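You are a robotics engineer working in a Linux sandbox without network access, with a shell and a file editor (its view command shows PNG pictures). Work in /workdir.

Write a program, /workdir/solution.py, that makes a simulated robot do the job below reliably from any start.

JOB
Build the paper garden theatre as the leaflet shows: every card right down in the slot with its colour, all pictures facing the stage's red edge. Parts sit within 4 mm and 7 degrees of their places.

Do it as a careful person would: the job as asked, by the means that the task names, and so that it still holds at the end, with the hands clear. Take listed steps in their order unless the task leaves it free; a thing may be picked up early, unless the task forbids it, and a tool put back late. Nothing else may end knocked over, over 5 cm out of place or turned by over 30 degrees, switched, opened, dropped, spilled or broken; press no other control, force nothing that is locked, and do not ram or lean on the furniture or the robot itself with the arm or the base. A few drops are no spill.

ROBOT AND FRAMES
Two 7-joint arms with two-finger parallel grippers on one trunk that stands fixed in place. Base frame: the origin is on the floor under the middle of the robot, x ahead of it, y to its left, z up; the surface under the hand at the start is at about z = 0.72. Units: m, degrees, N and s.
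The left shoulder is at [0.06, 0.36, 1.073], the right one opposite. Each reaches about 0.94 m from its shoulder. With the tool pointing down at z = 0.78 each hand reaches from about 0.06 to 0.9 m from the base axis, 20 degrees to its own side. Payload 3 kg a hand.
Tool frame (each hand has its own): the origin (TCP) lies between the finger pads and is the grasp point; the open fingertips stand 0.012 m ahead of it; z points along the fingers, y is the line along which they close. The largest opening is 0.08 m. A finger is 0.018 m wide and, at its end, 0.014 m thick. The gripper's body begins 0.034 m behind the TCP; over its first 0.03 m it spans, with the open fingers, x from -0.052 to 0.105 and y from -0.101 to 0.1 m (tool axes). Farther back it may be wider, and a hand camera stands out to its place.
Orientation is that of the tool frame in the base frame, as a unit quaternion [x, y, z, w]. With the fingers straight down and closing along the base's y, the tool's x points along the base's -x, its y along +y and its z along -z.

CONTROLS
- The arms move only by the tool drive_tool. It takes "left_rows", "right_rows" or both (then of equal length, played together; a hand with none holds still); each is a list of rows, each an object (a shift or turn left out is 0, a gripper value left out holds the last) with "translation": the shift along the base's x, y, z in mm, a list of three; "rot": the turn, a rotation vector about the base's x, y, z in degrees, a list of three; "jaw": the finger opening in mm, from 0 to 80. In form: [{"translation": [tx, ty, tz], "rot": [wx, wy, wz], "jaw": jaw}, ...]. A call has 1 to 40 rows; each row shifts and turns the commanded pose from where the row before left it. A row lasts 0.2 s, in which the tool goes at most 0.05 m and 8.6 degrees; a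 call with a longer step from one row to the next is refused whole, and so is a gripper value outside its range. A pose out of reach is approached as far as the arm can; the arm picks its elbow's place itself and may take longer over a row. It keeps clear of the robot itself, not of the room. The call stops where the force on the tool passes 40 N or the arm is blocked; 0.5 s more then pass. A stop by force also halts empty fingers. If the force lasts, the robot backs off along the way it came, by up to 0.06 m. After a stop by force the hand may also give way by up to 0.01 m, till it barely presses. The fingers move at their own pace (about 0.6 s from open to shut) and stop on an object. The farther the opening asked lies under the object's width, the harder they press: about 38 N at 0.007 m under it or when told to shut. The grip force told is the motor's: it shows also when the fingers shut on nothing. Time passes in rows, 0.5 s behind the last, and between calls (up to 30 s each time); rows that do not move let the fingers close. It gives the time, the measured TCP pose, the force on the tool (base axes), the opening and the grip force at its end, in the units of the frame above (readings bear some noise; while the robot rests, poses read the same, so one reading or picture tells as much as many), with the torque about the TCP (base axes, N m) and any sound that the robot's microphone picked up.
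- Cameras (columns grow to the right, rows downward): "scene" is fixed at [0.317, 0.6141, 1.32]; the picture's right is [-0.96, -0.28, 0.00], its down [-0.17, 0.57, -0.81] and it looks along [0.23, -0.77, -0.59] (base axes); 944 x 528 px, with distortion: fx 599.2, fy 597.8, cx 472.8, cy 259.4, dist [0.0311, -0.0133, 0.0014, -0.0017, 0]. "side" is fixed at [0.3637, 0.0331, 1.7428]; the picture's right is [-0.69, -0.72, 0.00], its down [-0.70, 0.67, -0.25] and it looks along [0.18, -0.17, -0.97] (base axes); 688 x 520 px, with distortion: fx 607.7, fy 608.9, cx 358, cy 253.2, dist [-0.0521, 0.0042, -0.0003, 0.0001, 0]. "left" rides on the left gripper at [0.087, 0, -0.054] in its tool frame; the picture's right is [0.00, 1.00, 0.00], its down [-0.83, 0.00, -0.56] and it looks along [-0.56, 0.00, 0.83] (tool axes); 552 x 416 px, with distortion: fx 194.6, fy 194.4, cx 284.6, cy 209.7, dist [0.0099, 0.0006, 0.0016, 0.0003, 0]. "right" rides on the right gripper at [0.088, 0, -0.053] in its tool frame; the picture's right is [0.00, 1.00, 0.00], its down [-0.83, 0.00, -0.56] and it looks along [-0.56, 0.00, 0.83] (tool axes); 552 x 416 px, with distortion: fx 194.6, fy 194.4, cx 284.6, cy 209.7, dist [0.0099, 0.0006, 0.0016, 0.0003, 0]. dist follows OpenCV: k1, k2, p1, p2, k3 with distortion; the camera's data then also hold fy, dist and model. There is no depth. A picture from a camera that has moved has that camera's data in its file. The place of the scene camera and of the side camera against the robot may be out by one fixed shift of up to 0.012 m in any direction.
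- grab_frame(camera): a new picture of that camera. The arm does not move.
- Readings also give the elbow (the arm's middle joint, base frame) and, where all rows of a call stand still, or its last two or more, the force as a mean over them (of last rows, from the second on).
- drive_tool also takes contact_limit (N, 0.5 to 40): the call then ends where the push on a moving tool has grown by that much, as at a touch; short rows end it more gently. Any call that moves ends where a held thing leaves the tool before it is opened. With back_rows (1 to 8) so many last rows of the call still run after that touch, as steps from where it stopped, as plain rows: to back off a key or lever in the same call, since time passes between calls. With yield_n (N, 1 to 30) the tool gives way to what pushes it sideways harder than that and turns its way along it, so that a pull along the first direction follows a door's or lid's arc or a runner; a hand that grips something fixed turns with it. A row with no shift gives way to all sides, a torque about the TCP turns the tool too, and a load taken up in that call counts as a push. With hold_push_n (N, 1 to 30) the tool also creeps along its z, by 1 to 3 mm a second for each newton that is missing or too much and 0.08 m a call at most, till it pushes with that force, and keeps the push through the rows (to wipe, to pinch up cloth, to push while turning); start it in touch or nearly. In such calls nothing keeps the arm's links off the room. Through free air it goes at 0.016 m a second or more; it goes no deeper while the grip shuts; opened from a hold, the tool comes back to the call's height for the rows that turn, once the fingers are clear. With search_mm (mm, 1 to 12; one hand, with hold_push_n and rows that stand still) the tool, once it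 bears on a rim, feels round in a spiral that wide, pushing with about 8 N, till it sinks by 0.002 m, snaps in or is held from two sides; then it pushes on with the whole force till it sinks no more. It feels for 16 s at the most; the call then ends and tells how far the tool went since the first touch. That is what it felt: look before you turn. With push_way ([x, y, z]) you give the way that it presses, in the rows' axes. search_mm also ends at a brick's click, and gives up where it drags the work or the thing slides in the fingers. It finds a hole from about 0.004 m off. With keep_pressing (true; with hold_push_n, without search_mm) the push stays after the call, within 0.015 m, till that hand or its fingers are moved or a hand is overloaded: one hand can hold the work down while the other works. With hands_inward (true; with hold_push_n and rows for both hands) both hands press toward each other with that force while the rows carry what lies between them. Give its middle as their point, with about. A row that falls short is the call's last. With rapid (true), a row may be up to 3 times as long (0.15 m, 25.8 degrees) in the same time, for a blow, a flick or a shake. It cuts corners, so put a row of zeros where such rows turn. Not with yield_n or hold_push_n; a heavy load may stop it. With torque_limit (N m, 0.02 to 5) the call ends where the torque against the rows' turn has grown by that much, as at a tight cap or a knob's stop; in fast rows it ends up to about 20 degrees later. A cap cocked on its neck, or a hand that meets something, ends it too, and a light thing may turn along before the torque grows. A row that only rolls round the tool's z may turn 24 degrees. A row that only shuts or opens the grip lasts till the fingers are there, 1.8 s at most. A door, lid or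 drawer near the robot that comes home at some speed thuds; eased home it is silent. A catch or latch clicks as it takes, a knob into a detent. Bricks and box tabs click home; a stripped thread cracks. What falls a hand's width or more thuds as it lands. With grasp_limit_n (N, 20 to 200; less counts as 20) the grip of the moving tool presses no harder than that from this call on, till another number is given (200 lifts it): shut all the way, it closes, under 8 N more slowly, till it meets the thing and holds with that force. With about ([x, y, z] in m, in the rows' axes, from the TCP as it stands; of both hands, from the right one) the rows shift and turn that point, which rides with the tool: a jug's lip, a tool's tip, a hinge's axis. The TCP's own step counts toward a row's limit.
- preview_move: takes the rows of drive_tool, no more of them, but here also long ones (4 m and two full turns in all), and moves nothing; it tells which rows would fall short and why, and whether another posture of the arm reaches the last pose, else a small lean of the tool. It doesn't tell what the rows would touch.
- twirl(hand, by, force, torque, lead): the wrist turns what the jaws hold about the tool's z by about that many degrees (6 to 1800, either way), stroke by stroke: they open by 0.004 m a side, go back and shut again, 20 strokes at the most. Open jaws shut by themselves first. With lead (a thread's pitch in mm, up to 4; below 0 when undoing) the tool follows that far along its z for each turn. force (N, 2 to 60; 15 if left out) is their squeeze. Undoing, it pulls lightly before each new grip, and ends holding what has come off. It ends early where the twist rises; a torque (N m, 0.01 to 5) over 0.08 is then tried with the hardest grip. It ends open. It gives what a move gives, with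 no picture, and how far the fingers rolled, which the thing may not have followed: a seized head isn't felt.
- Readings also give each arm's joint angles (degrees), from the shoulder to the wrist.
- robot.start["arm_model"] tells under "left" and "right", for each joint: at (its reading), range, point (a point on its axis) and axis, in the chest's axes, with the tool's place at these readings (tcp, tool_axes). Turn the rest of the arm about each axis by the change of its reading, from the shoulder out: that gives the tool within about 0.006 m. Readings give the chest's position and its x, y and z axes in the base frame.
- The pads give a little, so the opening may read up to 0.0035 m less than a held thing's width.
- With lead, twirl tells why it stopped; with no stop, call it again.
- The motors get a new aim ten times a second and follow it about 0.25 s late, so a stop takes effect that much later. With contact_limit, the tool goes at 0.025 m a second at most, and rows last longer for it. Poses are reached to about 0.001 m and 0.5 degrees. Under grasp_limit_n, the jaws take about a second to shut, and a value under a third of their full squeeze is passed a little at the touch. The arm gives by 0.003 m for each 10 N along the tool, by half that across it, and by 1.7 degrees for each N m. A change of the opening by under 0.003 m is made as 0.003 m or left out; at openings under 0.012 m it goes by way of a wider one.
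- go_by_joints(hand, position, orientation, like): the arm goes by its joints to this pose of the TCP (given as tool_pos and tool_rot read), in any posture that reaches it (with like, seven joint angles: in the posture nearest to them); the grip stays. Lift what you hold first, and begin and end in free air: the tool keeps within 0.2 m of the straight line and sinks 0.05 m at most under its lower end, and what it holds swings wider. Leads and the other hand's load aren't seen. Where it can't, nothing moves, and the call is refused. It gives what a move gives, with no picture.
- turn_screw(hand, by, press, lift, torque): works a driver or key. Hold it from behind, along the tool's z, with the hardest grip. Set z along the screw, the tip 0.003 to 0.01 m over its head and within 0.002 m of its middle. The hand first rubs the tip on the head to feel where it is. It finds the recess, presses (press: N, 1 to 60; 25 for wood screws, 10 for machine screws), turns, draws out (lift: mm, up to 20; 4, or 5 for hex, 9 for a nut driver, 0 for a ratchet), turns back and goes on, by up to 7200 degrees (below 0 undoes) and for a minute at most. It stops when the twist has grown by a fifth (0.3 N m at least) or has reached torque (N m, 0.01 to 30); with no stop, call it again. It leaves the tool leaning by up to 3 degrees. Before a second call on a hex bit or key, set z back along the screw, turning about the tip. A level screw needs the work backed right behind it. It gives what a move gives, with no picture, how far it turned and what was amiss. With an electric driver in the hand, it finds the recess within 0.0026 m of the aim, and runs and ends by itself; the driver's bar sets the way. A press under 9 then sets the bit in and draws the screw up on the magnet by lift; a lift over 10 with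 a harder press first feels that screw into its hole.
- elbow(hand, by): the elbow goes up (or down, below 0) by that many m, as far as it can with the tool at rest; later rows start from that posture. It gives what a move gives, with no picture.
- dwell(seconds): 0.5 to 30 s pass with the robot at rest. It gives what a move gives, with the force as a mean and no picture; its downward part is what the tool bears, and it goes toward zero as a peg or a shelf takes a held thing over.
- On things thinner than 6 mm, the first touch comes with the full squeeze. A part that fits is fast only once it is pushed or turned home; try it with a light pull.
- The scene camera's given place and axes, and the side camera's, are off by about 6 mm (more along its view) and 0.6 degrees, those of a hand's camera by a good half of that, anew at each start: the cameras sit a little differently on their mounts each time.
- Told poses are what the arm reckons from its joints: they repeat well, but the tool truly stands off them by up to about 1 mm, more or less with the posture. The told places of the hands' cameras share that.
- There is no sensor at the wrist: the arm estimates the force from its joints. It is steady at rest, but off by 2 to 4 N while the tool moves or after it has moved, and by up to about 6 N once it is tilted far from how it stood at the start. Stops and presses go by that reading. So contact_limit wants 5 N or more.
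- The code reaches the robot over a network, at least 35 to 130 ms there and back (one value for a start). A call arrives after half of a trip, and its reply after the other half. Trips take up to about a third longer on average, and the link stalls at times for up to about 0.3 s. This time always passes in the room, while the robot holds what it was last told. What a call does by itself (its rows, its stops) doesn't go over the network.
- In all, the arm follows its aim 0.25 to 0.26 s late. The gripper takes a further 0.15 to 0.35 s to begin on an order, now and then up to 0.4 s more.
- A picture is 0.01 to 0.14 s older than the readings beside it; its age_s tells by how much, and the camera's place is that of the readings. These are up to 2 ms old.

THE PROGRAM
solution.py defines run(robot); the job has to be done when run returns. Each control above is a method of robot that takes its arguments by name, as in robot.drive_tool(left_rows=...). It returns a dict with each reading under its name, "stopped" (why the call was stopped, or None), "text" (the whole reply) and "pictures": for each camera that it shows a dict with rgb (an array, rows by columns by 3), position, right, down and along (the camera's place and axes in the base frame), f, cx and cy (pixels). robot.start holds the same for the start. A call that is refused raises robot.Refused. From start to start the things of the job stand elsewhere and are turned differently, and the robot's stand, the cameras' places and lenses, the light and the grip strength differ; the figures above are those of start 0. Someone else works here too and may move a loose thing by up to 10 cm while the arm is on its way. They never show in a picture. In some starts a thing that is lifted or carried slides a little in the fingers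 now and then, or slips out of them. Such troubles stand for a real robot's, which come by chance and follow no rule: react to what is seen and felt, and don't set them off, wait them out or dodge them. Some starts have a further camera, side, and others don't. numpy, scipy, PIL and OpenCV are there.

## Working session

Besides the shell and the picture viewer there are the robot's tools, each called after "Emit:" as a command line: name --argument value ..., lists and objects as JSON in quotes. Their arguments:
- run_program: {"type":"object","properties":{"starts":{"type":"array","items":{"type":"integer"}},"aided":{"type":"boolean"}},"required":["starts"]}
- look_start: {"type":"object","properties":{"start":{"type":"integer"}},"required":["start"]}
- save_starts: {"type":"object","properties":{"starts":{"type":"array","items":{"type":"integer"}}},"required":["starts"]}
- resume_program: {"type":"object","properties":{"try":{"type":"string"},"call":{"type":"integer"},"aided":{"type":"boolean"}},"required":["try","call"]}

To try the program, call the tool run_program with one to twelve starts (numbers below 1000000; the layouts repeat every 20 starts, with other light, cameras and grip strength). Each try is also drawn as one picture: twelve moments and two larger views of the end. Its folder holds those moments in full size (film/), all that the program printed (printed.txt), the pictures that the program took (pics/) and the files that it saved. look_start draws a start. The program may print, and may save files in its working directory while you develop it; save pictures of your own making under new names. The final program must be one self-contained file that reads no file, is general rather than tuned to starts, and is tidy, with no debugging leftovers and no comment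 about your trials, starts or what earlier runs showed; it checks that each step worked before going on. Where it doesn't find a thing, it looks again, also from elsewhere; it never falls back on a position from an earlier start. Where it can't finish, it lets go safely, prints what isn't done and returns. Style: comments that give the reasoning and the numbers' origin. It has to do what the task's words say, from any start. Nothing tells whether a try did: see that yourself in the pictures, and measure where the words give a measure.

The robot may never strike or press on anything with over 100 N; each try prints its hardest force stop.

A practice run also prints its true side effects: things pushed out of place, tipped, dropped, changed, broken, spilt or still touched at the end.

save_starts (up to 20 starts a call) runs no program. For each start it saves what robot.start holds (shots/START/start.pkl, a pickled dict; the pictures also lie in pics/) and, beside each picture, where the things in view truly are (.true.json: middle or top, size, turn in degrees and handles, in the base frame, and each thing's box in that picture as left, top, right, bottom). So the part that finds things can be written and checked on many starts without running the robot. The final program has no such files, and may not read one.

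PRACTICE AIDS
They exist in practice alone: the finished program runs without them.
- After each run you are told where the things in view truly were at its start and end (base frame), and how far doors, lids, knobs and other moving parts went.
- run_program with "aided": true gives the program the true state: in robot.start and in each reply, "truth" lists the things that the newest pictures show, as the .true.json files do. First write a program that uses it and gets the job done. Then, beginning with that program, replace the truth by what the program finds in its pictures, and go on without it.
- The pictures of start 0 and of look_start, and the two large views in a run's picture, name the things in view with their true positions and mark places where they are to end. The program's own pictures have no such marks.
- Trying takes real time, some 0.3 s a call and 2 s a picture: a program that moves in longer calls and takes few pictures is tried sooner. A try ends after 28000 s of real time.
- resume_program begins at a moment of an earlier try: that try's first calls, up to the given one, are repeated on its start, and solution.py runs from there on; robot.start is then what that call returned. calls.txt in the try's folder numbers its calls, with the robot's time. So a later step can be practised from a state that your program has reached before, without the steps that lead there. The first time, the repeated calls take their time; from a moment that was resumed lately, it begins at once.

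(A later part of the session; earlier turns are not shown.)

Emit:
run_program --starts '[500,523,544,565,589,611]'

```text
start 500: the program ran to its end; ended at 1166 s after 700 calls; force stops 0; side effects: none; picture: runs/031_start500/film.png
truly, at the start (base frame, m): card rose middle [0.465, -0.26, 0.756], turned -90.0 degrees; card tulip middle [0.465, -0.328, 0.757], turned -90.0 degrees; card daisy middle [0.465, -0.396, 0.757], turned -90.0 degrees; card lupin middle [0.465, -0.464, 0.758], turned -90.0 degrees; card toadstool middle [0.54, -0.26, 0.75], turned -90.0 degrees; card bird middle [0.54, -0.328, 0.753], turned -90.0 degrees; card butterfly middle [0.54, -0.396, 0.756], turned -90.0 degrees; card watering can middle [0.54, -0.464, 0.747], turned -90.0 degrees; card clipped tree middle [0.615, -0.26, 0.758], turned -90.0 degrees; card gate middle [0.615, -0.328, 0.749], turned -90.0 degrees; card backdrop middle [0.692, 0.08, 0.782], turned -90.0 degrees; card arch middle [0.518, 0.08, 0.782], turned -90.0 degrees; card arch middle [0.634, 0.08, 0.782], turned -90.0 degrees; card arch middle [0.46, 0.08, 0.782], turned -90.0 degrees; card arch middle [0.576, 0.08, 0.782], turned -90.0 degrees; card comb middle [0.58, 0.195, 0.742], turned 0.0 degrees
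truly, at the end (base frame, m): card rose middle [0.565, -0.162, 0.76], turned -90.0 degrees; card tulip middle [0.595, -0.157, 0.761], turned -90.0 degrees; card daisy middle [0.595, -0.085, 0.761], turned -90.0 degrees; card lupin middle [0.625, -0.094, 0.762], turned -90.0 degrees; card toadstool middle [0.532, -0.076, 0.754], turned -90.0 degrees; card bird middle [0.655, -0.137, 0.757], turned -90.0 degrees; card butterfly middle [0.625, -0.147, 0.76], turned -90.0 degrees; card watering can middle [0.532, -0.171, 0.751], turned -90.0 degrees; card clipped tree middle [0.655, -0.105, 0.762], turned -90.0 degrees; card gate middle [0.565, -0.121, 0.753], turned -90.0 degrees; card backdrop middle [0.67, -0.121, 0.786], turned -90.0 degrees; card arch middle [0.64, -0.121, 0.786], turned -90.0 degrees; card arch middle [0.61, -0.121, 0.786], turned -90.0 degrees; card arch middle [0.58, -0.121, 0.786], turned -90.0 degrees; card arch middle [0.55, -0.121, 0.786], turned -90.0 degrees; card comb middle [0.61, -0.177, 0.839], turned 0.0 degrees
The theatre is built.

start 523: the program ran to its end; ended at 1314 s after 790 calls; force stops 0; side effects: none; picture: runs/031_start523/film.png
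truly, at the start (base frame, m): card rose middle [0.615, -0.31, 0.756], turned -90.0 degrees; card tulip middle [0.615, -0.378, 0.757], turned -90.0 degrees; card daisy middle [0.615, -0.446, 0.757], turned -90.0 degrees; card lupin middle [0.615, -0.514, 0.758], turned -90.0 degrees; card toadstool middle [0.69, -0.31, 0.75], turned -90.0 degrees; card bird middle [0.69, -0.378, 0.753], turned -90.0 degrees; card butterfly middle [0.69, -0.446, 0.756], turned -90.0 degrees; card watering can middle [0.69, -0.514, 0.747], turned -90.0 degrees; card clipped tree middle [0.765, -0.31, 0.758], turned -90.0 degrees; card gate middle [0.765, -0.378, 0.749], turned -90.0 degrees; card backdrop middle [0.842, 0.03, 0.782], turned -90.0 degrees; card arch middle [0.668, 0.03, 0.782], turned -90.0 degrees; card arch middle [0.784, 0.03, 0.782], turned -90.0 degrees; card arch middle [0.61, 0.03, 0.782], turned -90.0 degrees; card arch middle [0.726, 0.03, 0.782], turned -90.0 degrees; card comb middle [0.73, 0.145, 0.742], turned 0.0 degrees
truly, at the end (base frame, m): card rose middle [0.715, -0.212, 0.76], turned -90.0 degrees; card tulip middle [0.744, -0.207, 0.761], turned -90.0 degrees; card daisy middle [0.745, -0.134, 0.761], turned -90.0 degrees; card lupin middle [0.775, -0.144, 0.762], turned -90.0 degrees; card toadstool middle [0.682, -0.125, 0.754], turned -90.0 degrees; card bird middle [0.804, -0.187, 0.757], turned -90.0 degrees; card butterfly middle [0.775, -0.197, 0.76], turned -90.0 degrees; card watering can middle [0.681, -0.221, 0.751], turned -90.0 degrees; card clipped tree middle [0.805, -0.155, 0.762], turned -90.0 degrees; card gate middle [0.715, -0.171, 0.753], turned -90.0 degrees; card backdrop middle [0.82, -0.17, 0.786], turned -90.0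 degrees; card arch middle [0.79, -0.17, 0.786], turned -90.0 degrees; card arch middle [0.76, -0.17, 0.786], turned -90.0 degrees; card arch middle [0.73, -0.17, 0.786], turned -90.0 degrees; card arch middle [0.7, -0.17, 0.786], turned -90.0 degrees; card comb middle [0.76, -0.114, 0.839], turned 0.0 degrees
the right hand has no free way; looking again
The theatre is built.

start 544: the program ran to its end; ended at 1197 s after 735 calls; force stops 0; side effects: none; picture: runs/031_start544/film.png
truly, at the start (base frame, m): card rose middle [0.515, -0.21, 0.756], turned -90.0 degrees; card tulip middle [0.515, -0.278, 0.757], turned -90.0 degrees; card daisy middle [0.515, -0.346, 0.757], turned -90.0 degrees; card lupin middle [0.515, -0.414, 0.758], turned -90.0 degrees; card toadstool middle [0.59, -0.21, 0.75], turned -90.0 degrees; card bird middle [0.59, -0.278, 0.753], turned -90.0 degrees; card butterfly middle [0.59, -0.346, 0.756], turned -90.0 degrees; card watering can middle [0.59, -0.414, 0.747], turned -90.0 degrees; card clipped tree middle [0.665, -0.21, 0.758], turned -90.0 degrees; card gate middle [0.665, -0.278, 0.749], turned -90.0 degrees; card backdrop middle [0.742, 0.13, 0.782], turned -90.0 degrees; card arch middle [0.568, 0.13, 0.782], turned -90.0 degrees; card arch middle [0.684, 0.13, 0.782], turned -90.0 degrees; card arch middle [0.51, 0.13, 0.782], turned -90.0 degrees; card arch middle [0.626, 0.13, 0.782], turned -90.0 degrees; card comb middle [0.63, 0.245, 0.742], turned 0.0 degrees
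truly, at the end (base frame, m): card rose middle [0.615, -0.112, 0.76], turned -90.0 degrees; card tulip middle [0.645, -0.107, 0.761], turned -90.0 degrees; card daisy middle [0.645, -0.035, 0.761], turned -90.0 degrees; card lupin middle [0.675, -0.044, 0.762], turned -90.0 degrees; card toadstool middle [0.582, -0.026, 0.754], turned -90.0 degrees; card bird middle [0.705, -0.087, 0.757], turned -90.0 degrees; card butterfly middle [0.675, -0.097, 0.76], turned -90.0 degrees; card watering can middle [0.582, -0.121, 0.751], turned -90.0 degrees; card clipped tree middle [0.705, -0.055, 0.762], turned -90.0 degrees; card gate middle [0.615, -0.071, 0.753], turned -90.0 degrees; card backdrop middle [0.72, -0.071, 0.786], turned -90.0 degrees; card arch middle [0.69, -0.071, 0.786], turned -90.0 degrees; card arch middle [0.66, -0.071, 0.786], turned -90.0 degrees; card arch middle [0.63, -0.071, 0.786], turned -90.0 degrees; card arch middle [0.6, -0.071, 0.786], turned -90.0 degrees; card comb middle [0.66, -0.127, 0.839], turned 0.0 degrees
The theatre is built.

start 565: the program ran to its end; ended at 822 s after 370 calls; force stops 0; side effects: none; picture: runs/031_start565/film.png
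truly, at the start (base frame, m): card rose middle [0.515, -0.26, 0.756], turned -90.0 degrees; card tulip middle [0.515, -0.328, 0.757], turned -90.0 degrees; card daisy middle [0.515, -0.396, 0.757], turned -90.0 degrees; card lupin middle [0.515, -0.464, 0.758], turned -90.0 degrees; card toadstool middle [0.59, -0.26, 0.75], turned -90.0 degrees; card bird middle [0.59, -0.328, 0.753], turned -90.0 degrees; card butterfly middle [0.59, -0.396, 0.756], turned -90.0 degrees; card watering can middle [0.59, -0.464, 0.747], turned -90.0 degrees; card clipped tree middle [0.665, -0.26, 0.758], turned -90.0 degrees; card gate middle [0.665, -0.328, 0.749], turned -90.0 degrees; card backdrop middle [0.742, 0.08, 0.782], turned -90.0 degrees; card arch middle [0.568, 0.08, 0.782], turned -90.0 degrees; card arch middle [0.684, 0.08, 0.782], turned -90.0 degrees; card arch middle [0.51, 0.08, 0.782], turned -90.0 degrees; card arch middle [0.626, 0.08, 0.782], turned -90.0 degrees; card comb middle [0.63, 0.195, 0.742], turned 0.0 degrees
truly, at the end (base frame, m): card rose middle [0.515, -0.26, 0.756], turned -90.0 degrees; card tulip middle [0.516, -0.328, 0.757], turned -90.0 degrees; card daisy middle [0.516, -0.396, 0.757], turned -90.0 degrees; card lupin middle [0.659, -0.223, 0.727], turned -82.0 degrees; card toadstool middle [0.59, -0.26, 0.75], turned -90.0 degrees; card bird middle [0.706, -0.137, 0.757], turned -90.0 degrees; card butterfly middle [0.676, -0.146, 0.76], turned -90.0 degrees; card watering can middle [0.591, -0.464, 0.747], turned -90.0 degrees; card clipped tree middle [0.706, -0.104, 0.762], turned -90.0 degrees; card gate middle [0.666, -0.328, 0.749], turned -90.0 degrees; card backdrop middle [0.742, 0.08, 0.782], turned -90.0 degrees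; card arch middle [0.568, 0.08, 0.782], turned -90.0 degrees; card arch middle [0.684, 0.08, 0.782], turned -90.0 degrees; card arch middle [0.51, 0.08, 0.782], turned -90.0 degrees; card arch middle [0.626, 0.08, 0.782], turned -90.0 degrees; card comb middle [0.63, 0.195, 0.742], turned 0.0 degrees
the butterfly doesn't go into its slot; looking again
the lupin slipped out of the right hand; looking again
there is no way to get the lupin from where it is into its slot; looking again
there is no way to get the lupin from where it is into its slot; looking again
there is no way to get the lupin from where it is into its slot; looking again
there is no way to get the lupin from where it is into its slot; looking again
there is no way to get the lupin from where it is into its slot; looking again
there is no way to get the lupin from where it is into its slot; looking again
Not done: lupin, tulip, daisy, watering can, toadstool, rose, gate, backdrop, green arch, yellow arch, purple arch, pink arch, right comb, left comb, sign

start 589: the program ran to its end; ended at 1211 s after 736 calls; force stops 0; side effects: none; picture: runs/031_start589/film.png
truly, at the start (base frame, m): card rose middle [0.515, -0.36, 0.756], turned -90.0 degrees; card tulip middle [0.515, -0.428, 0.757], turned -90.0 degrees; card daisy middle [0.515, -0.496, 0.757], turned -90.0 degrees; card lupin middle [0.515, -0.564, 0.758], turned -90.0 degrees; card toadstool middle [0.59, -0.36, 0.75], turned -90.0 degrees; card bird middle [0.59, -0.428, 0.753], turned -90.0 degrees; card butterfly middle [0.59, -0.496, 0.756], turned -90.0 degrees; card watering can middle [0.59, -0.564, 0.747], turned -90.0 degrees; card clipped tree middle [0.665, -0.36, 0.758], turned -90.0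 degrees; card gate middle [0.665, -0.428, 0.749], turned -90.0 degrees; card backdrop middle [0.742, -0.02, 0.782], turned -90.0 degrees; card arch middle [0.568, -0.02, 0.782], turned -90.0 degrees; card arch middle [0.684, -0.02, 0.782], turned -90.0 degrees; card arch middle [0.51, -0.02, 0.782], turned -90.0 degrees; card arch middle [0.626, -0.02, 0.782], turned -90.0 degrees; card comb middle [0.63, 0.095, 0.742], turned 0.0 degrees
truly, at the end (base frame, m): card rose middle [0.614, -0.261, 0.76], turned -90.0 degrees; card tulip middle [0.644, -0.256, 0.761], turned -90.0 degrees; card daisy middle [0.644, -0.184, 0.761], turned -90.0 degrees; card lupin middle [0.674, -0.193, 0.762], turned -90.0 degrees; card toadstool middle [0.581, -0.175, 0.754], turned -90.0 degrees; card bird middle [0.704, -0.236, 0.757], turned -90.0 degrees; card butterfly middle [0.674, -0.246, 0.76], turned -90.0 degrees; card watering can middle [0.581, -0.271, 0.751], turned -90.0 degrees; card clipped tree middle [0.704, -0.204, 0.762], turned -90.0 degrees; card gate middle [0.614, -0.22, 0.753], turned -90.0 degrees; card backdrop middle [0.719, -0.22, 0.786], turned -90.0 degrees; card arch middle [0.689, -0.22, 0.786], turned -90.0 degrees; card arch middle [0.659, -0.22, 0.786], turned -90.0 degrees; card arch middle [0.629, -0.22, 0.786], turned -90.0 degrees; card arch middle [0.599, -0.22, 0.786], turned -90.0 degrees; card comb middle [0.659, -0.276, 0.839], turned 0.0 degrees
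the right comb is 0.7 mm and 7.4 degrees off; looking again
The theatre is built.

start 611: the program ran to its end; ended at 1350 s after 829 calls; force stops 0; side effects: none; picture: runs/031_start611/film.png
truly, at the start (base frame, m): card rose middle [0.465, -0.16, 0.756], turned -90.0 degrees; card tulip middle [0.465, -0.228, 0.757], turned -90.0 degrees; card daisy middle [0.465, -0.296, 0.757], turned -90.0 degrees; card lupin middle [0.465, -0.364, 0.758], turned -90.0 degrees; card toadstool middle [0.54, -0.16, 0.75], turned -90.0 degrees; card bird middle [0.54, -0.228, 0.753], turned -90.0 degrees; card butterfly middle [0.54, -0.296, 0.756], turned -90.0 degrees; card watering can middle [0.54, -0.364, 0.747], turned -90.0 degrees; card clipped tree middle [0.615, -0.16, 0.758], turned -90.0 degrees; card gate middle [0.615, -0.228, 0.749], turned -90.0 degrees; card backdrop middle [0.692, 0.18, 0.782], turned -90.0 degrees; card arch middle [0.518, 0.18, 0.782], turned -90.0 degrees; card arch middle [0.634, 0.18, 0.782], turned -90.0 degrees; card arch middle [0.46, 0.18, 0.782], turned -90.0 degrees; card arch middle [0.576, 0.18, 0.782], turned -90.0 degrees; card comb middle [0.58, 0.295, 0.742], turned 0.0 degrees
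truly, at the end (base frame, m): card rose middle [0.565, -0.061, 0.76], turned -90.0 degrees; card tulip middle [0.595, -0.057, 0.761], turned -89.0 degrees; card daisy middle [0.595, 0.016, 0.761], turned -90.0 degrees; card lupin middle [0.625, 0.006, 0.762], turned -90.0 degrees; card toadstool middle [0.532, 0.024, 0.754], turned -90.0 degrees; card bird middle [0.655, -0.037, 0.757], turned -90.0 degrees; card butterfly middle [0.625, -0.046, 0.76], turned -90.0 degrees; card watering can middle [0.532, -0.071, 0.751], turned -90.0 degrees; card clipped tree middle [0.655, -0.004, 0.762], turned -90.0 degrees; card gate middle [0.565, -0.02, 0.753], turned -90.0 degrees; card backdrop middle [0.67, -0.02, 0.786], turned -90.0 degrees; card arch middle [0.64, -0.02, 0.786], turned -90.0 degrees; card arch middle [0.61, -0.02, 0.786], turned -90.0 degrees; card arch middle [0.58, -0.02, 0.786], turned -90.0 degrees; card arch middle [0.55, -0.02, 0.786], turned -90.0 degrees; card comb middle [0.61, -0.076, 0.839], turned 0.0 degrees
the sign doesn't go into its slot; looking again
The theatre is built.
```

```bash
cd /workdir; ls runs | tail -8; ls runs/031_start565; ls runs/031_start565/pics | tail -12; cat runs/031_start565/printed.txt | cut -c1-220 | tail -30; wc -l src/*
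```

```text
030_start401
030_start416
031_start500
031_start523
031_start544
031_start565
031_start589
031_start611
calls.txt
film
film.png
pics
printed.txt
solution.py
398_right.json
398_right.png
400_right.json
400_right.png
402_right.json
402_right.png
408_right.json
408_right.png
410_right.json
410_right.png
412_right.json
412_right.png
the butterfly doesn't go into its slot; looking again
the lupin slipped out of the right hand; looking again
there is no way to get the lupin from where it is into its slot; looking again
there is no way to get the lupin from where it is into its slot; looking again
there is no way to get the lupin from where it is into its slot; looking again
there is no way to get the lupin from where it is into its slot; looking again
there is no way to get the lupin from where it is into its slot; looking again
there is no way to get the lupin from where it is into its slot; looking again
Not done: lupin, tulip, daisy, watering can, toadstool, rose, gate, backdrop, green arch, yellow arch, purple arch, pink arch, right comb, left comb, sign
    13 src/0_head.py
    86 src/a_geom.py
   317 src/b_kit.py
   318 src/c_vision.py
   199 src/d_room.py
   124 src/e_grips.py
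   206 src/f_hand.py
   495 src/g_crew.py
   164 src/h_route.py
   453 src/i_job.py
  2375 total
```

View /workdir/runs/031_start565/film.png

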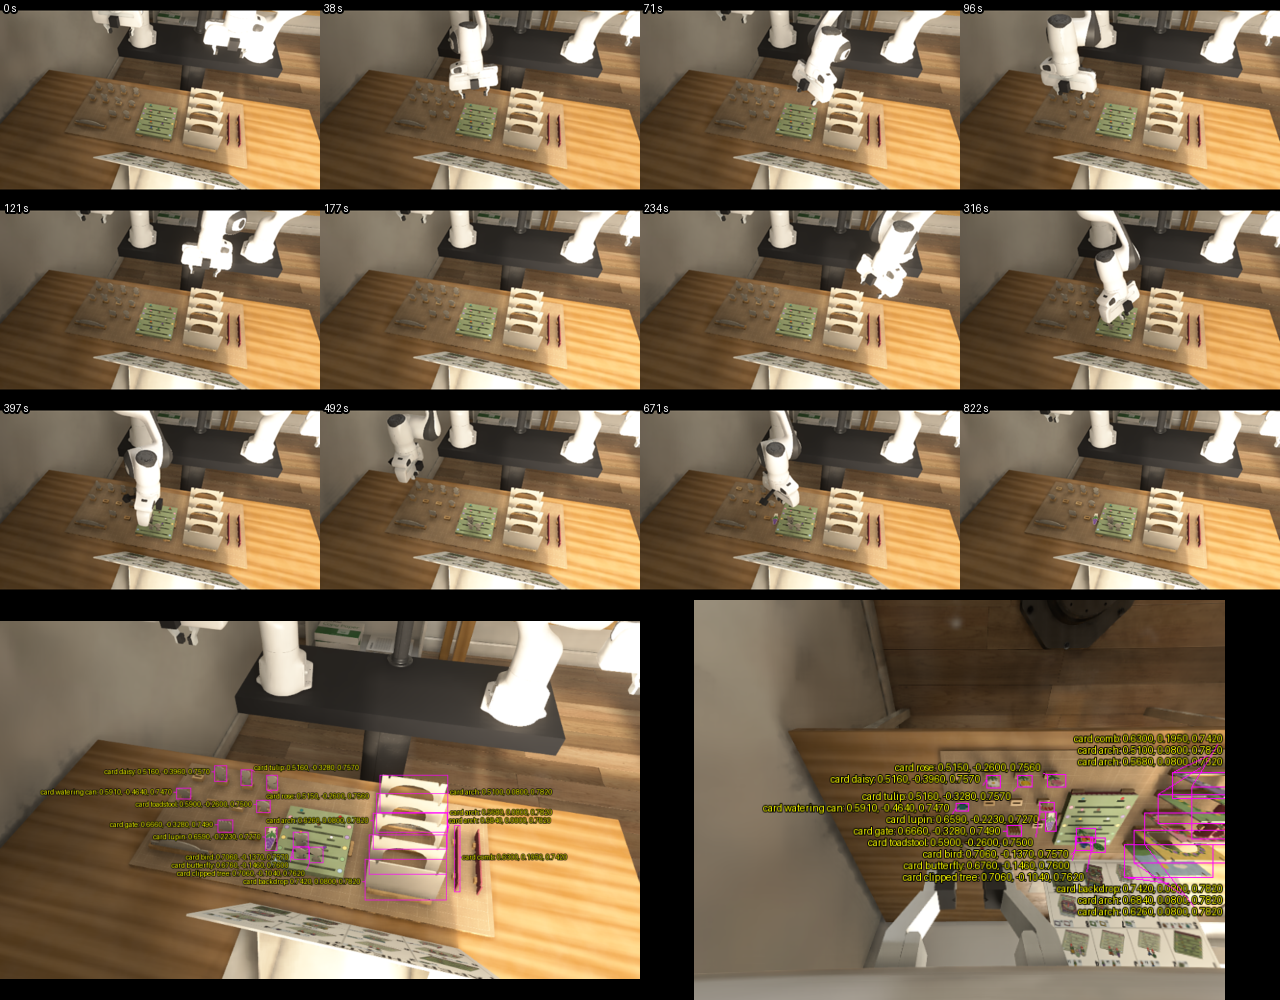

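```bash
cd /workdir; cat dev/h.py; cat src/a_geom.py; cat src/d_room.py
```

```text
import sys,pickle,time,os,glob
for f in sorted(glob.glob('/workdir/src/[a-z]_*.py')): exec(compile(open(f).read(),f,'exec'))
np.set_printoptions(precision=2,suppress=True,linewidth=200)
def save(name,rgb): cv2.imwrite(f'/workdir/v/{name}.png',np.clip(rgb,0,255).astype(np.uint8)[...,::-1])
def L(run,s,n): return pickle.load(open(f'/workdir/runs/{run:03d}_start{s}/{n}.pkl','rb'))
OFF={0:(0,0),1:(150,100),13:(150,100),2:(100,-100),3:(150,-50),4:(50,50),10:(50,50),5:(50,0),19:(50,0),6:(50,-50),7:(-50,0),8:(-50,-50),16:(-50,-50),9:(50,-100),11:(0,100),12:(0,100),14:(-50,100),15:(0,-100),17:(0,50),18:(150,50)}
def true_stage(s): o=OFF[s%20]; return shift(610+o[0],-120+o[1],743)
HOME={'bird':(-70,-208),'tree':(5,-140),'butterfly':(-70,-276),'lupin':(-145,-344),'tulip':(-145,-208),'daisy':(-145,-276),'watering can':(-70,-344),'toadstool':(-70,-140),'rose':(-145,-140),'gate':(5,-208),'backdrop':(82,200),'green arch':(-92,200),'yellow arch':(24,200),'purple arch':(-150,200),'pink arch':(-34,200),'right comb':(-30,315),'left comb':(-30,360),'sign':(75,-290)}
def home(n,S): return S@shift(*HOME[n],-17)@(turn(z=90) if 'comb' in n else np.eye(4))@UPRIGHT
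def V(run,s,n,h,M=None,things=()):
    p=L(run,s,n); hp=p[h+'_hand']; T=pose(1000*np.array(hp[0]),Rotation.from_quat(hp[1]).as_matrix())
    v=View(p,T); v.jaw=hp[2]*1000
    if M is not None: v.pose=v.anchor@M[0]; v.white=M[1]
    return v.cover(gripper(T,v.jaw)[:-1]+list(things))
_VI=View.__init__
def _vi(s,picture,tool):
    _VI(s,picture,tool); s.picture=picture
View.__init__=_vi
def _rgb(s):
    p=s.picture; f,cx,cy=p['f'],p['cx'],p['cy']
    maps=cv2.initUndistortRectifyMap(np.array([[f,0,cx],[0,p.get('fy',f),cy],[0,0,1]]),np.array(p['dist'],float),None,np.array([[2*f,0,2*cx],[0,2*f,2*cy],[0,0,1]]),s.size.tolist(),cv2.CV_32FC1)
    return cv2.remap(np.ascontiguousarray(p['rgb']),*maps,cv2.INTER_CUBIC)
View.rgb=property(_rgb)
def overlay(v,things,col=(0,255,255),gain=1.0,im=None):
    if im is None: im=np.clip(v.rgb*gain,0,255).astype(np.uint8)
    for t in things:
        for r in t.shape.rings:
            c=place(inverse(v.pose)@t.pose,np.c_[r,np.full(len(r),t.shape.faces[1])])
            if c[:,2].min()>10: cv2.polylines(im,[np.int32(8*(c[:,:2]/c[:,2:]*v.f+v.centre))],True,col,1,cv2.LINE_AA,shift=3)
    return im

import glob as _g
def load(run,s,n):
    """A Builder and the views of dump n."""
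    d=f'/workdir/runs/{run:03d}_start{s}/'; D=pickle.load(open(_g.glob(d+f'm{n:03d}_*.pkl')[0],'rb'))
    class R: start=pickle.load(open('/workdir/shots/0/start.pkl','rb'))
    B=Builder(R); B.room.set_stage(D['stage'])
    for p in B.room.parts: p.pose=D['parts'][p.name]
    for half,w in D['holders']: B.room.fittings.append(Thing('holder',(Block(-half,half,0,HOLDER,-8,8) if np.ndim(half)==0 else Block(half[0],half[2],half[1],half[3],-8,8)),where=w))
    for p in B.room.parts: p.holder=Slot(*D['homes'][p.name]) if D.get('homes',{}).get(p.name) else Slot(inverse(D['stage'])@home(p.name,D['stage']),HOLDER)
    views=[]
    for q,w in zip(D['views'],D['poses']):
        v=View(dict(q['cam'],rgb=cv2.imread(d+f"p{q['n']:03d}.png")[...,::-1]),q['tool']); v.pose=w; v.white=q['white']; v.fixed=gripper(q['tool'],q['jaw'])[:-1]+gripper(*q['other']); v.n=q['n']; views.append(v)
    part=next((p for p in B.room.parts if p.name==D.get('part')),None)
    return B,views,part,D
def crops(views,things,centre,half=200,gain=1.3):
    out=[]
    for v in views:
        c=place(inverse(v.pose),centre); px=np.int32(np.clip(c[:2]/c[2]*v.f+v.centre,half,v.size-half))
        out.append(overlay(v,things,gain=gain)[px[1]-half:px[1]+half,px[0]-half:px[0]+half])
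    return np.hstack(out)
import contextlib
import copy
import itertools
from collections import namedtuple

import cv2
import numpy as np
from scipy.optimize import least_squares, linear_sum_assignment
from scipy.spatial.transform import Rotation

# ---------------------------------------------------------------------------
# Poses
# ---------------------------------------------------------------------------


def pose(position=(0, 0, 0), axes=None):
    """A 4 x 4 pose, or a stack of them from stacks of positions and axes."""
    axes = np.eye(3) if axes is None else np.asarray(axes)
    out = np.zeros(np.broadcast_shapes(np.shape(position)[:-1], axes.shape[:-2]) + (4, 4))
    out[..., :3, :3], out[..., :3, 3], out[..., 3, 3] = axes, position, 1
    return out


def shift(x=0.0, y=0.0, z=0.0):
    return pose(np.stack(np.broadcast_arrays(x, y, z), -1))


def turn(x=0.0, y=0.0, z=0.0):
    """A turn by a rotation vector in degrees."""
    vectors = np.stack(np.broadcast_arrays(x, y, z), -1)
    axes = Rotation.from_rotvec(vectors.reshape(-1, 3), degrees=True).as_matrix()
    return pose(axes=axes.reshape(vectors.shape + (3,)))


def inverse(a):
    axes = np.swapaxes(a[..., :3, :3], -1, -2)
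    return pose(-(axes @ a[..., :3, 3:])[..., 0], axes)


def place(a, points):
    """A point or a list of points as a pose, or each of a stack of poses, places them."""
    origin = a[..., :3, 3] if np.ndim(points) == 1 else a[..., None, :3, 3]
    return np.asarray(points, float) @ np.swapaxes(a[..., :3, :3], -1, -2) + origin


def step(six):
    """Three shifts and three turns as a pose."""
    six = np.moveaxis(six, -1, 0)
    return shift(*six[:3]) @ turn(*six[3:])


def six_of(a):
    turned = Rotation.from_matrix(a[..., :3, :3]).as_rotvec(degrees=True)
    return np.concatenate([a[..., :3, 3], turned], -1)


def norm(v):
    return np.linalg.norm(v, axis=-1)


def dot(a, b):
    return (a * b).sum(-1)


def unit(v):
    return v / np.maximum(norm(v), 1e-9)[..., None]


def arccos(c):
    return np.degrees(np.arccos(np.clip(c, -1, 1)))


def wrapped(degrees):
    return (degrees + 180) % 360 - 180


def angle_between(a, b):
    return arccos(((a[..., :3, :3] * b[..., :3, :3]).sum((-1, -2)) - 1) / 2)


def distance_between(a, b):
    return norm(a[..., :3, 3] - b[..., :3, 3])


def grid(*ranges):
    return np.stack(np.meshgrid(*ranges, indexing="ij"), -1).reshape(-1, len(ranges))


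# ---------------------------------------------------------------------------
# What stands where, and how much room there is
# ---------------------------------------------------------------------------

BOARD_X, BOARD_Y = (-200, 128), (-388, 400)   # the board under the kit, in the stage's frame
HOLDER = 10.0                                 # height of the holders and of the stage's cleats
TALLEST = 113.0 - STAGE_HEIGHT                # a wide card on the board, over the stage's top


def gaps(movers, things, enough=25.0):
    """For each pose of the movers, their least distance from the things, up to 'enough'."""
    least = np.full(len(movers[0].pose), enough)
    for mover, thing in itertools.product(movers, things):
        middles = place(inverse(thing.pose), place(mover.pose, mover.shape.middle))
        if np.all(thing.shape.gap(middles) > mover.shape.radius + enough):
            continue
        there = inverse(thing.pose) @ mover.pose
        pairs = (mover.shape, there, thing.shape), (thing.shape, inverse(there), mover.shape)
        at_least = np.max([b.gap(place(at, a.middle)) - a.radius for a, at, b in pairs], 0)
        near = np.flatnonzero(at_least < least)
        for first, (a, at, b) in itertools.product(range(0, len(near), 300), pairs):
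            some = near[first:first + 300]
            least[some] = np.minimum(least[some], b.gap(place(at[some], a.skin)).min(1))
    return least


def open_lines(eyes, points, things):
    """For each eye, which of the points no thing hides from it."""
    clear = np.ones((len(eyes), len(points)), bool)
    for thing in things:
        shape, back = thing.shape, inverse(thing.pose)
        starts = place(back, points)
        ways = place(back, eyes)[:, None] - starts + 1e-9
        ends = np.stack([(np.r_[corner, z] - starts) / ways
                         for corner, z in zip((shape.low, shape.high), shape.faces)])
        first, last = np.maximum(ends.min(0).max(-1), 0), np.minimum(ends.max(0).min(-1), 1)
        clear &= (first >= last) | (shape.outside(starts + ways * (first + last)[..., None] / 2) > 0)
    return clear


class Relief:
    """How high things reach round a place, in cells of 2 mm."""

    def __init__(self, things, centre):
        self.corner, self.heights = centre[:2] - 400, np.zeros((400, 400), np.float32)
        outlines = [place(thing.pose, thing.shape.skin) for thing in things]
        for points in sorted(outlines, key=lambda points: points[:, 2].max()):
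            cv2.fillConvexPoly(self.heights, cv2.convexHull(self.cells(points)), float(points[:, 2].max()))

    def cells(self, points):
        return np.int32((points[..., :2] - self.corner) / 2)

    def under(self, points):
        columns, rows = np.moveaxis(self.cells(points), -1, 0)
        return self.heights[rows, columns]


class Room:
    """The stage, the parts and the furniture. The kit goes where the stage goes, since
    holders and cleats are on one loose board."""

    def __init__(self):
        self.parts = kit_parts()
        self.stage = Thing("stage", stage_shape(self.parts))
        floor, top, (x0, x1), (y0, y1) = -STAGE_HEIGHT, -STAGE_HEIGHT - BOARD, BOARD_X, BOARD_Y
        self.fittings = [Thing("cleats", Block(-103, 83, -88, 88, floor, floor + HOLDER), np.eye(4))]
        self.board = Thing("board", Block(x0, x1, y0, y1, top, floor), np.eye(4))
        self.table = Thing("table", Block(x0 - 25, x1 + 300, y0 - 300, y1 + 300, top - 40, top), np.eye(4))
        # The leaflet leans back by 35 degrees behind the board. Nothing is looked at far
        # beyond the board's ends, so the hands keep within bounds there.
        self.leaflet = Thing("leaflet", Block(0, 60, y0, y1, 0, 300), shift(x1 + 10, 0, top) @ turn(y=35))
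        bounds = [Thing("bound", Block(-600, 600, y, y + 100, -100, 700), np.eye(4))
                  for y in (y0 - 400, y1 + 450)]
        self.furniture = [self.board, self.table, self.leaflet] + bounds

    def set_stage(self, where):
        """Put the stage there; the board and all on it go along."""
        if self.stage.pose is None:
            change, moved = where, self.fittings + self.furniture
        else:
            change, moved = where @ inverse(self.stage.pose), self.fittings + [self.board] + self.parts
        for thing in moved:
            if thing.pose is not None:
                thing.pose = change @ thing.pose
        self.stage.pose = where

    def add_holder(self, part):
        """A holder is 16 mm thick and ends 6 mm beyond the card's foot; a comb has two posts."""
        half = part.shape.skin[part.shape.skin[:, 1] < HOLDER, 0].max() + 6
        spans = [(-51, -39, 0, 13), (39, 51, 0, 13)] if part.kind == "comb" else [(-half, half, 0, HOLDER)]
        self.fittings += [Thing("holder", Block(*span, -8, 8), part.pose) for span in spans]
        # The holders stand square to the stage.
        own = inverse(self.stage.pose) @ part.pose
        part.holder = Slot(pose([*own[:2, 3], -STAGE_HEIGHT], own[:3, :3].round()), HOLDER)

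    def of_kind(self, *kinds):
        return [part for part in self.parts if part.kind in kinds]

    def cards(self, *but):
        """The parts whose places are known."""
        return [part for part in self.parts if part.pose is not None and part not in but]

    def kit(self, *but):
        return [thing for thing in self.parts + self.fittings + [self.stage]
                if thing.pose is not None and thing not in but]

    def pose_of(self, slot):
        return self.stage.pose @ slot.pose

    def misplacement(self, part, slot):
        """How far a part's middle is from its place, how far above it, and its turn.
        A comb has no picture and is the same either way round."""
        there = self.pose_of(slot)
        off = place(part.pose, part.shape.middle) - place(there, part.shape.middle)
        ways = turn(y=[0, 180 if part.kind == "comb" else 0])
        return norm(off), off[2], angle_between(part.pose @ ways, there).min()

    def sits_in(self, part, slot):
        """The job allows 4 mm and 7 degrees. A wide card that is right down leans in the play
        of its slot, by up to 6 mm at its top, until the combs set it upright."""
        limits = 6 if part.kind == "wide" else 3.9, 2, 6
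        return part.pose is not None and np.all(np.less(self.misplacement(part, slot), limits))

    def is_home(self, part):
        return self.sits_in(part, part.seat)

    def not_home(self):
        return [part for part in self.parts if not self.is_home(part)]

    def ground(self):
        """All that a card may lie on, other cards aside."""
        return self.fittings + [self.stage, self.board, self.table]

    def fallen_poses(self, part, spots, dice):
        """A random pose of a fallen part over each spot, let down onto what is there."""
        count, (x, y) = len(spots), (self.pose_of(part.seat) if part.last is None else part.last)[:2, 2]
        facing = np.degrees(np.arctan2(x, -y))

        def between(low, high):
            return dice.uniform(low, high, count)

        def any_way():
            return between(0, 360)

        # Its yaw, slope and roll: lying, leaning, on an edge, or toppled over its foot. In
        # the last two cases it most likely still faces as it did.
        kinds = [(any_way(), 180 * dice.integers(2, size=count), any_way()),
                 (any_way(), between(-30, 30) + 180 * dice.integers(2, size=count), any_way()),
                 (any_way(), between(30, 150), any_way()),
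                 (dice.normal(facing, 8, count), np.full(count, 90), any_way()),
                 (dice.normal(facing, 15, count), dice.normal(90, 45, count), dice.normal(0, 12, count))]
        chosen = dice.choice(5, count, p=(0.22, 0.15, 0.18, 0.2, 0.25))
        yaw, slope, roll = np.array(kinds)[chosen, :, np.arange(count)].T
        poses = shift(*spots.T) @ turn(z=yaw) @ turn(x=slope) @ turn(z=roll) @ pose(-part.shape.middle)
        points = place(poses, at_level(np.vstack([part.shape.edges["coarse"][0], part.shape.spots[::3]])))
        # It rests on top of other cards, or on the ground and perhaps against them.
        rises = [(Relief(things, spots.mean(0)).under(points) - points[..., 2]).max(1) + CARD / 2
                 for things in (self.kit(part) + self.ground(), self.ground())]
        return shift(z=np.where(dice.random(count) < 0.6, *rises)) @ poses

    def spot_fallen(self, part, centre, views):
        """Poses near a place that explain what is new in the views, best first, with merits."""
        shape, dice, count = part.shape, np.random.default_rng(1), 10000
        poses, merits = np.zeros((0, 4, 4)), np.zeros(0)

        def remote(poses):
            """Most cards land within 50 mm, and hardly any beyond 140."""
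            return 0.15 * (norm(place(poses, shape.middle)[:, :2] - centre[:2]) / 140) ** 2

        # A wrong turn at the right place still fits in part, so later draws go there.
        for draw in range(24):
            if draw < 6 or draw % 3 == 0:
                spots = dice.normal(centre[:2], 55, (count, 2))
            else:
                leads = place(poses, shape.middle)[dice.integers(300, size=count), :2]
                spots = dice.normal(leads, shape.span / 8)
            drawn = self.fallen_poses(part, spots[norm(spots - centre[:2]) < 140], dice)
            # A figure is too small to come to rest on the tops of the wide cards.
            if part.kind == "figure":
                drawn = drawn[place(drawn, shape.middle)[:, 2] < self.stage.pose[2, 3] + 65]
            poses, merits = np.r_[poses, drawn], np.r_[merits, merit(shape, drawn, views, 5) - remote(drawn)]
            best = np.argsort(-merits)[:3000]
            poses, merits = poses[best], merits[best]
        spread, apart = np.array([4, 4, 4, 8, 8, 8]), shape.span / 12
        poses = best_apart(shape, poses, merits, 400, apart)
        poses, merits = climb(shape, poses, views, spread, (5, 4, 3), 30)
        # It may also have dropped straight into a slot.
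        group = self.of_kind(part.kind)
        slots = np.array([self.pose_of(slot) for other in group for slot in (other.seat, other.holder)
                          if slot and not any(self.sits_in(tenant, slot) for tenant in group)])
        poses = np.r_[best_apart(shape, poses, merits - remote(poses), 40, apart), upended(shape, poses[:5]),
                      best_apart(shape, slots, merit(shape, slots, views, 3), 3, apart)]
        poses, merits = climb(shape, poses, views, 0.7 * spread, (4, 3, 3, 2, 2, 1, 1, 0))
        # Only a slot lets it sink into anything.
        sunk = gaps([Thing("hope", shape, poses)], self.kit(part) + self.furniture) < -3
        sunk &= distance_between(poses[:, None], slots).min(1) > 4
        return poses, merits - remote(poses) - 0.15 * sunk
```

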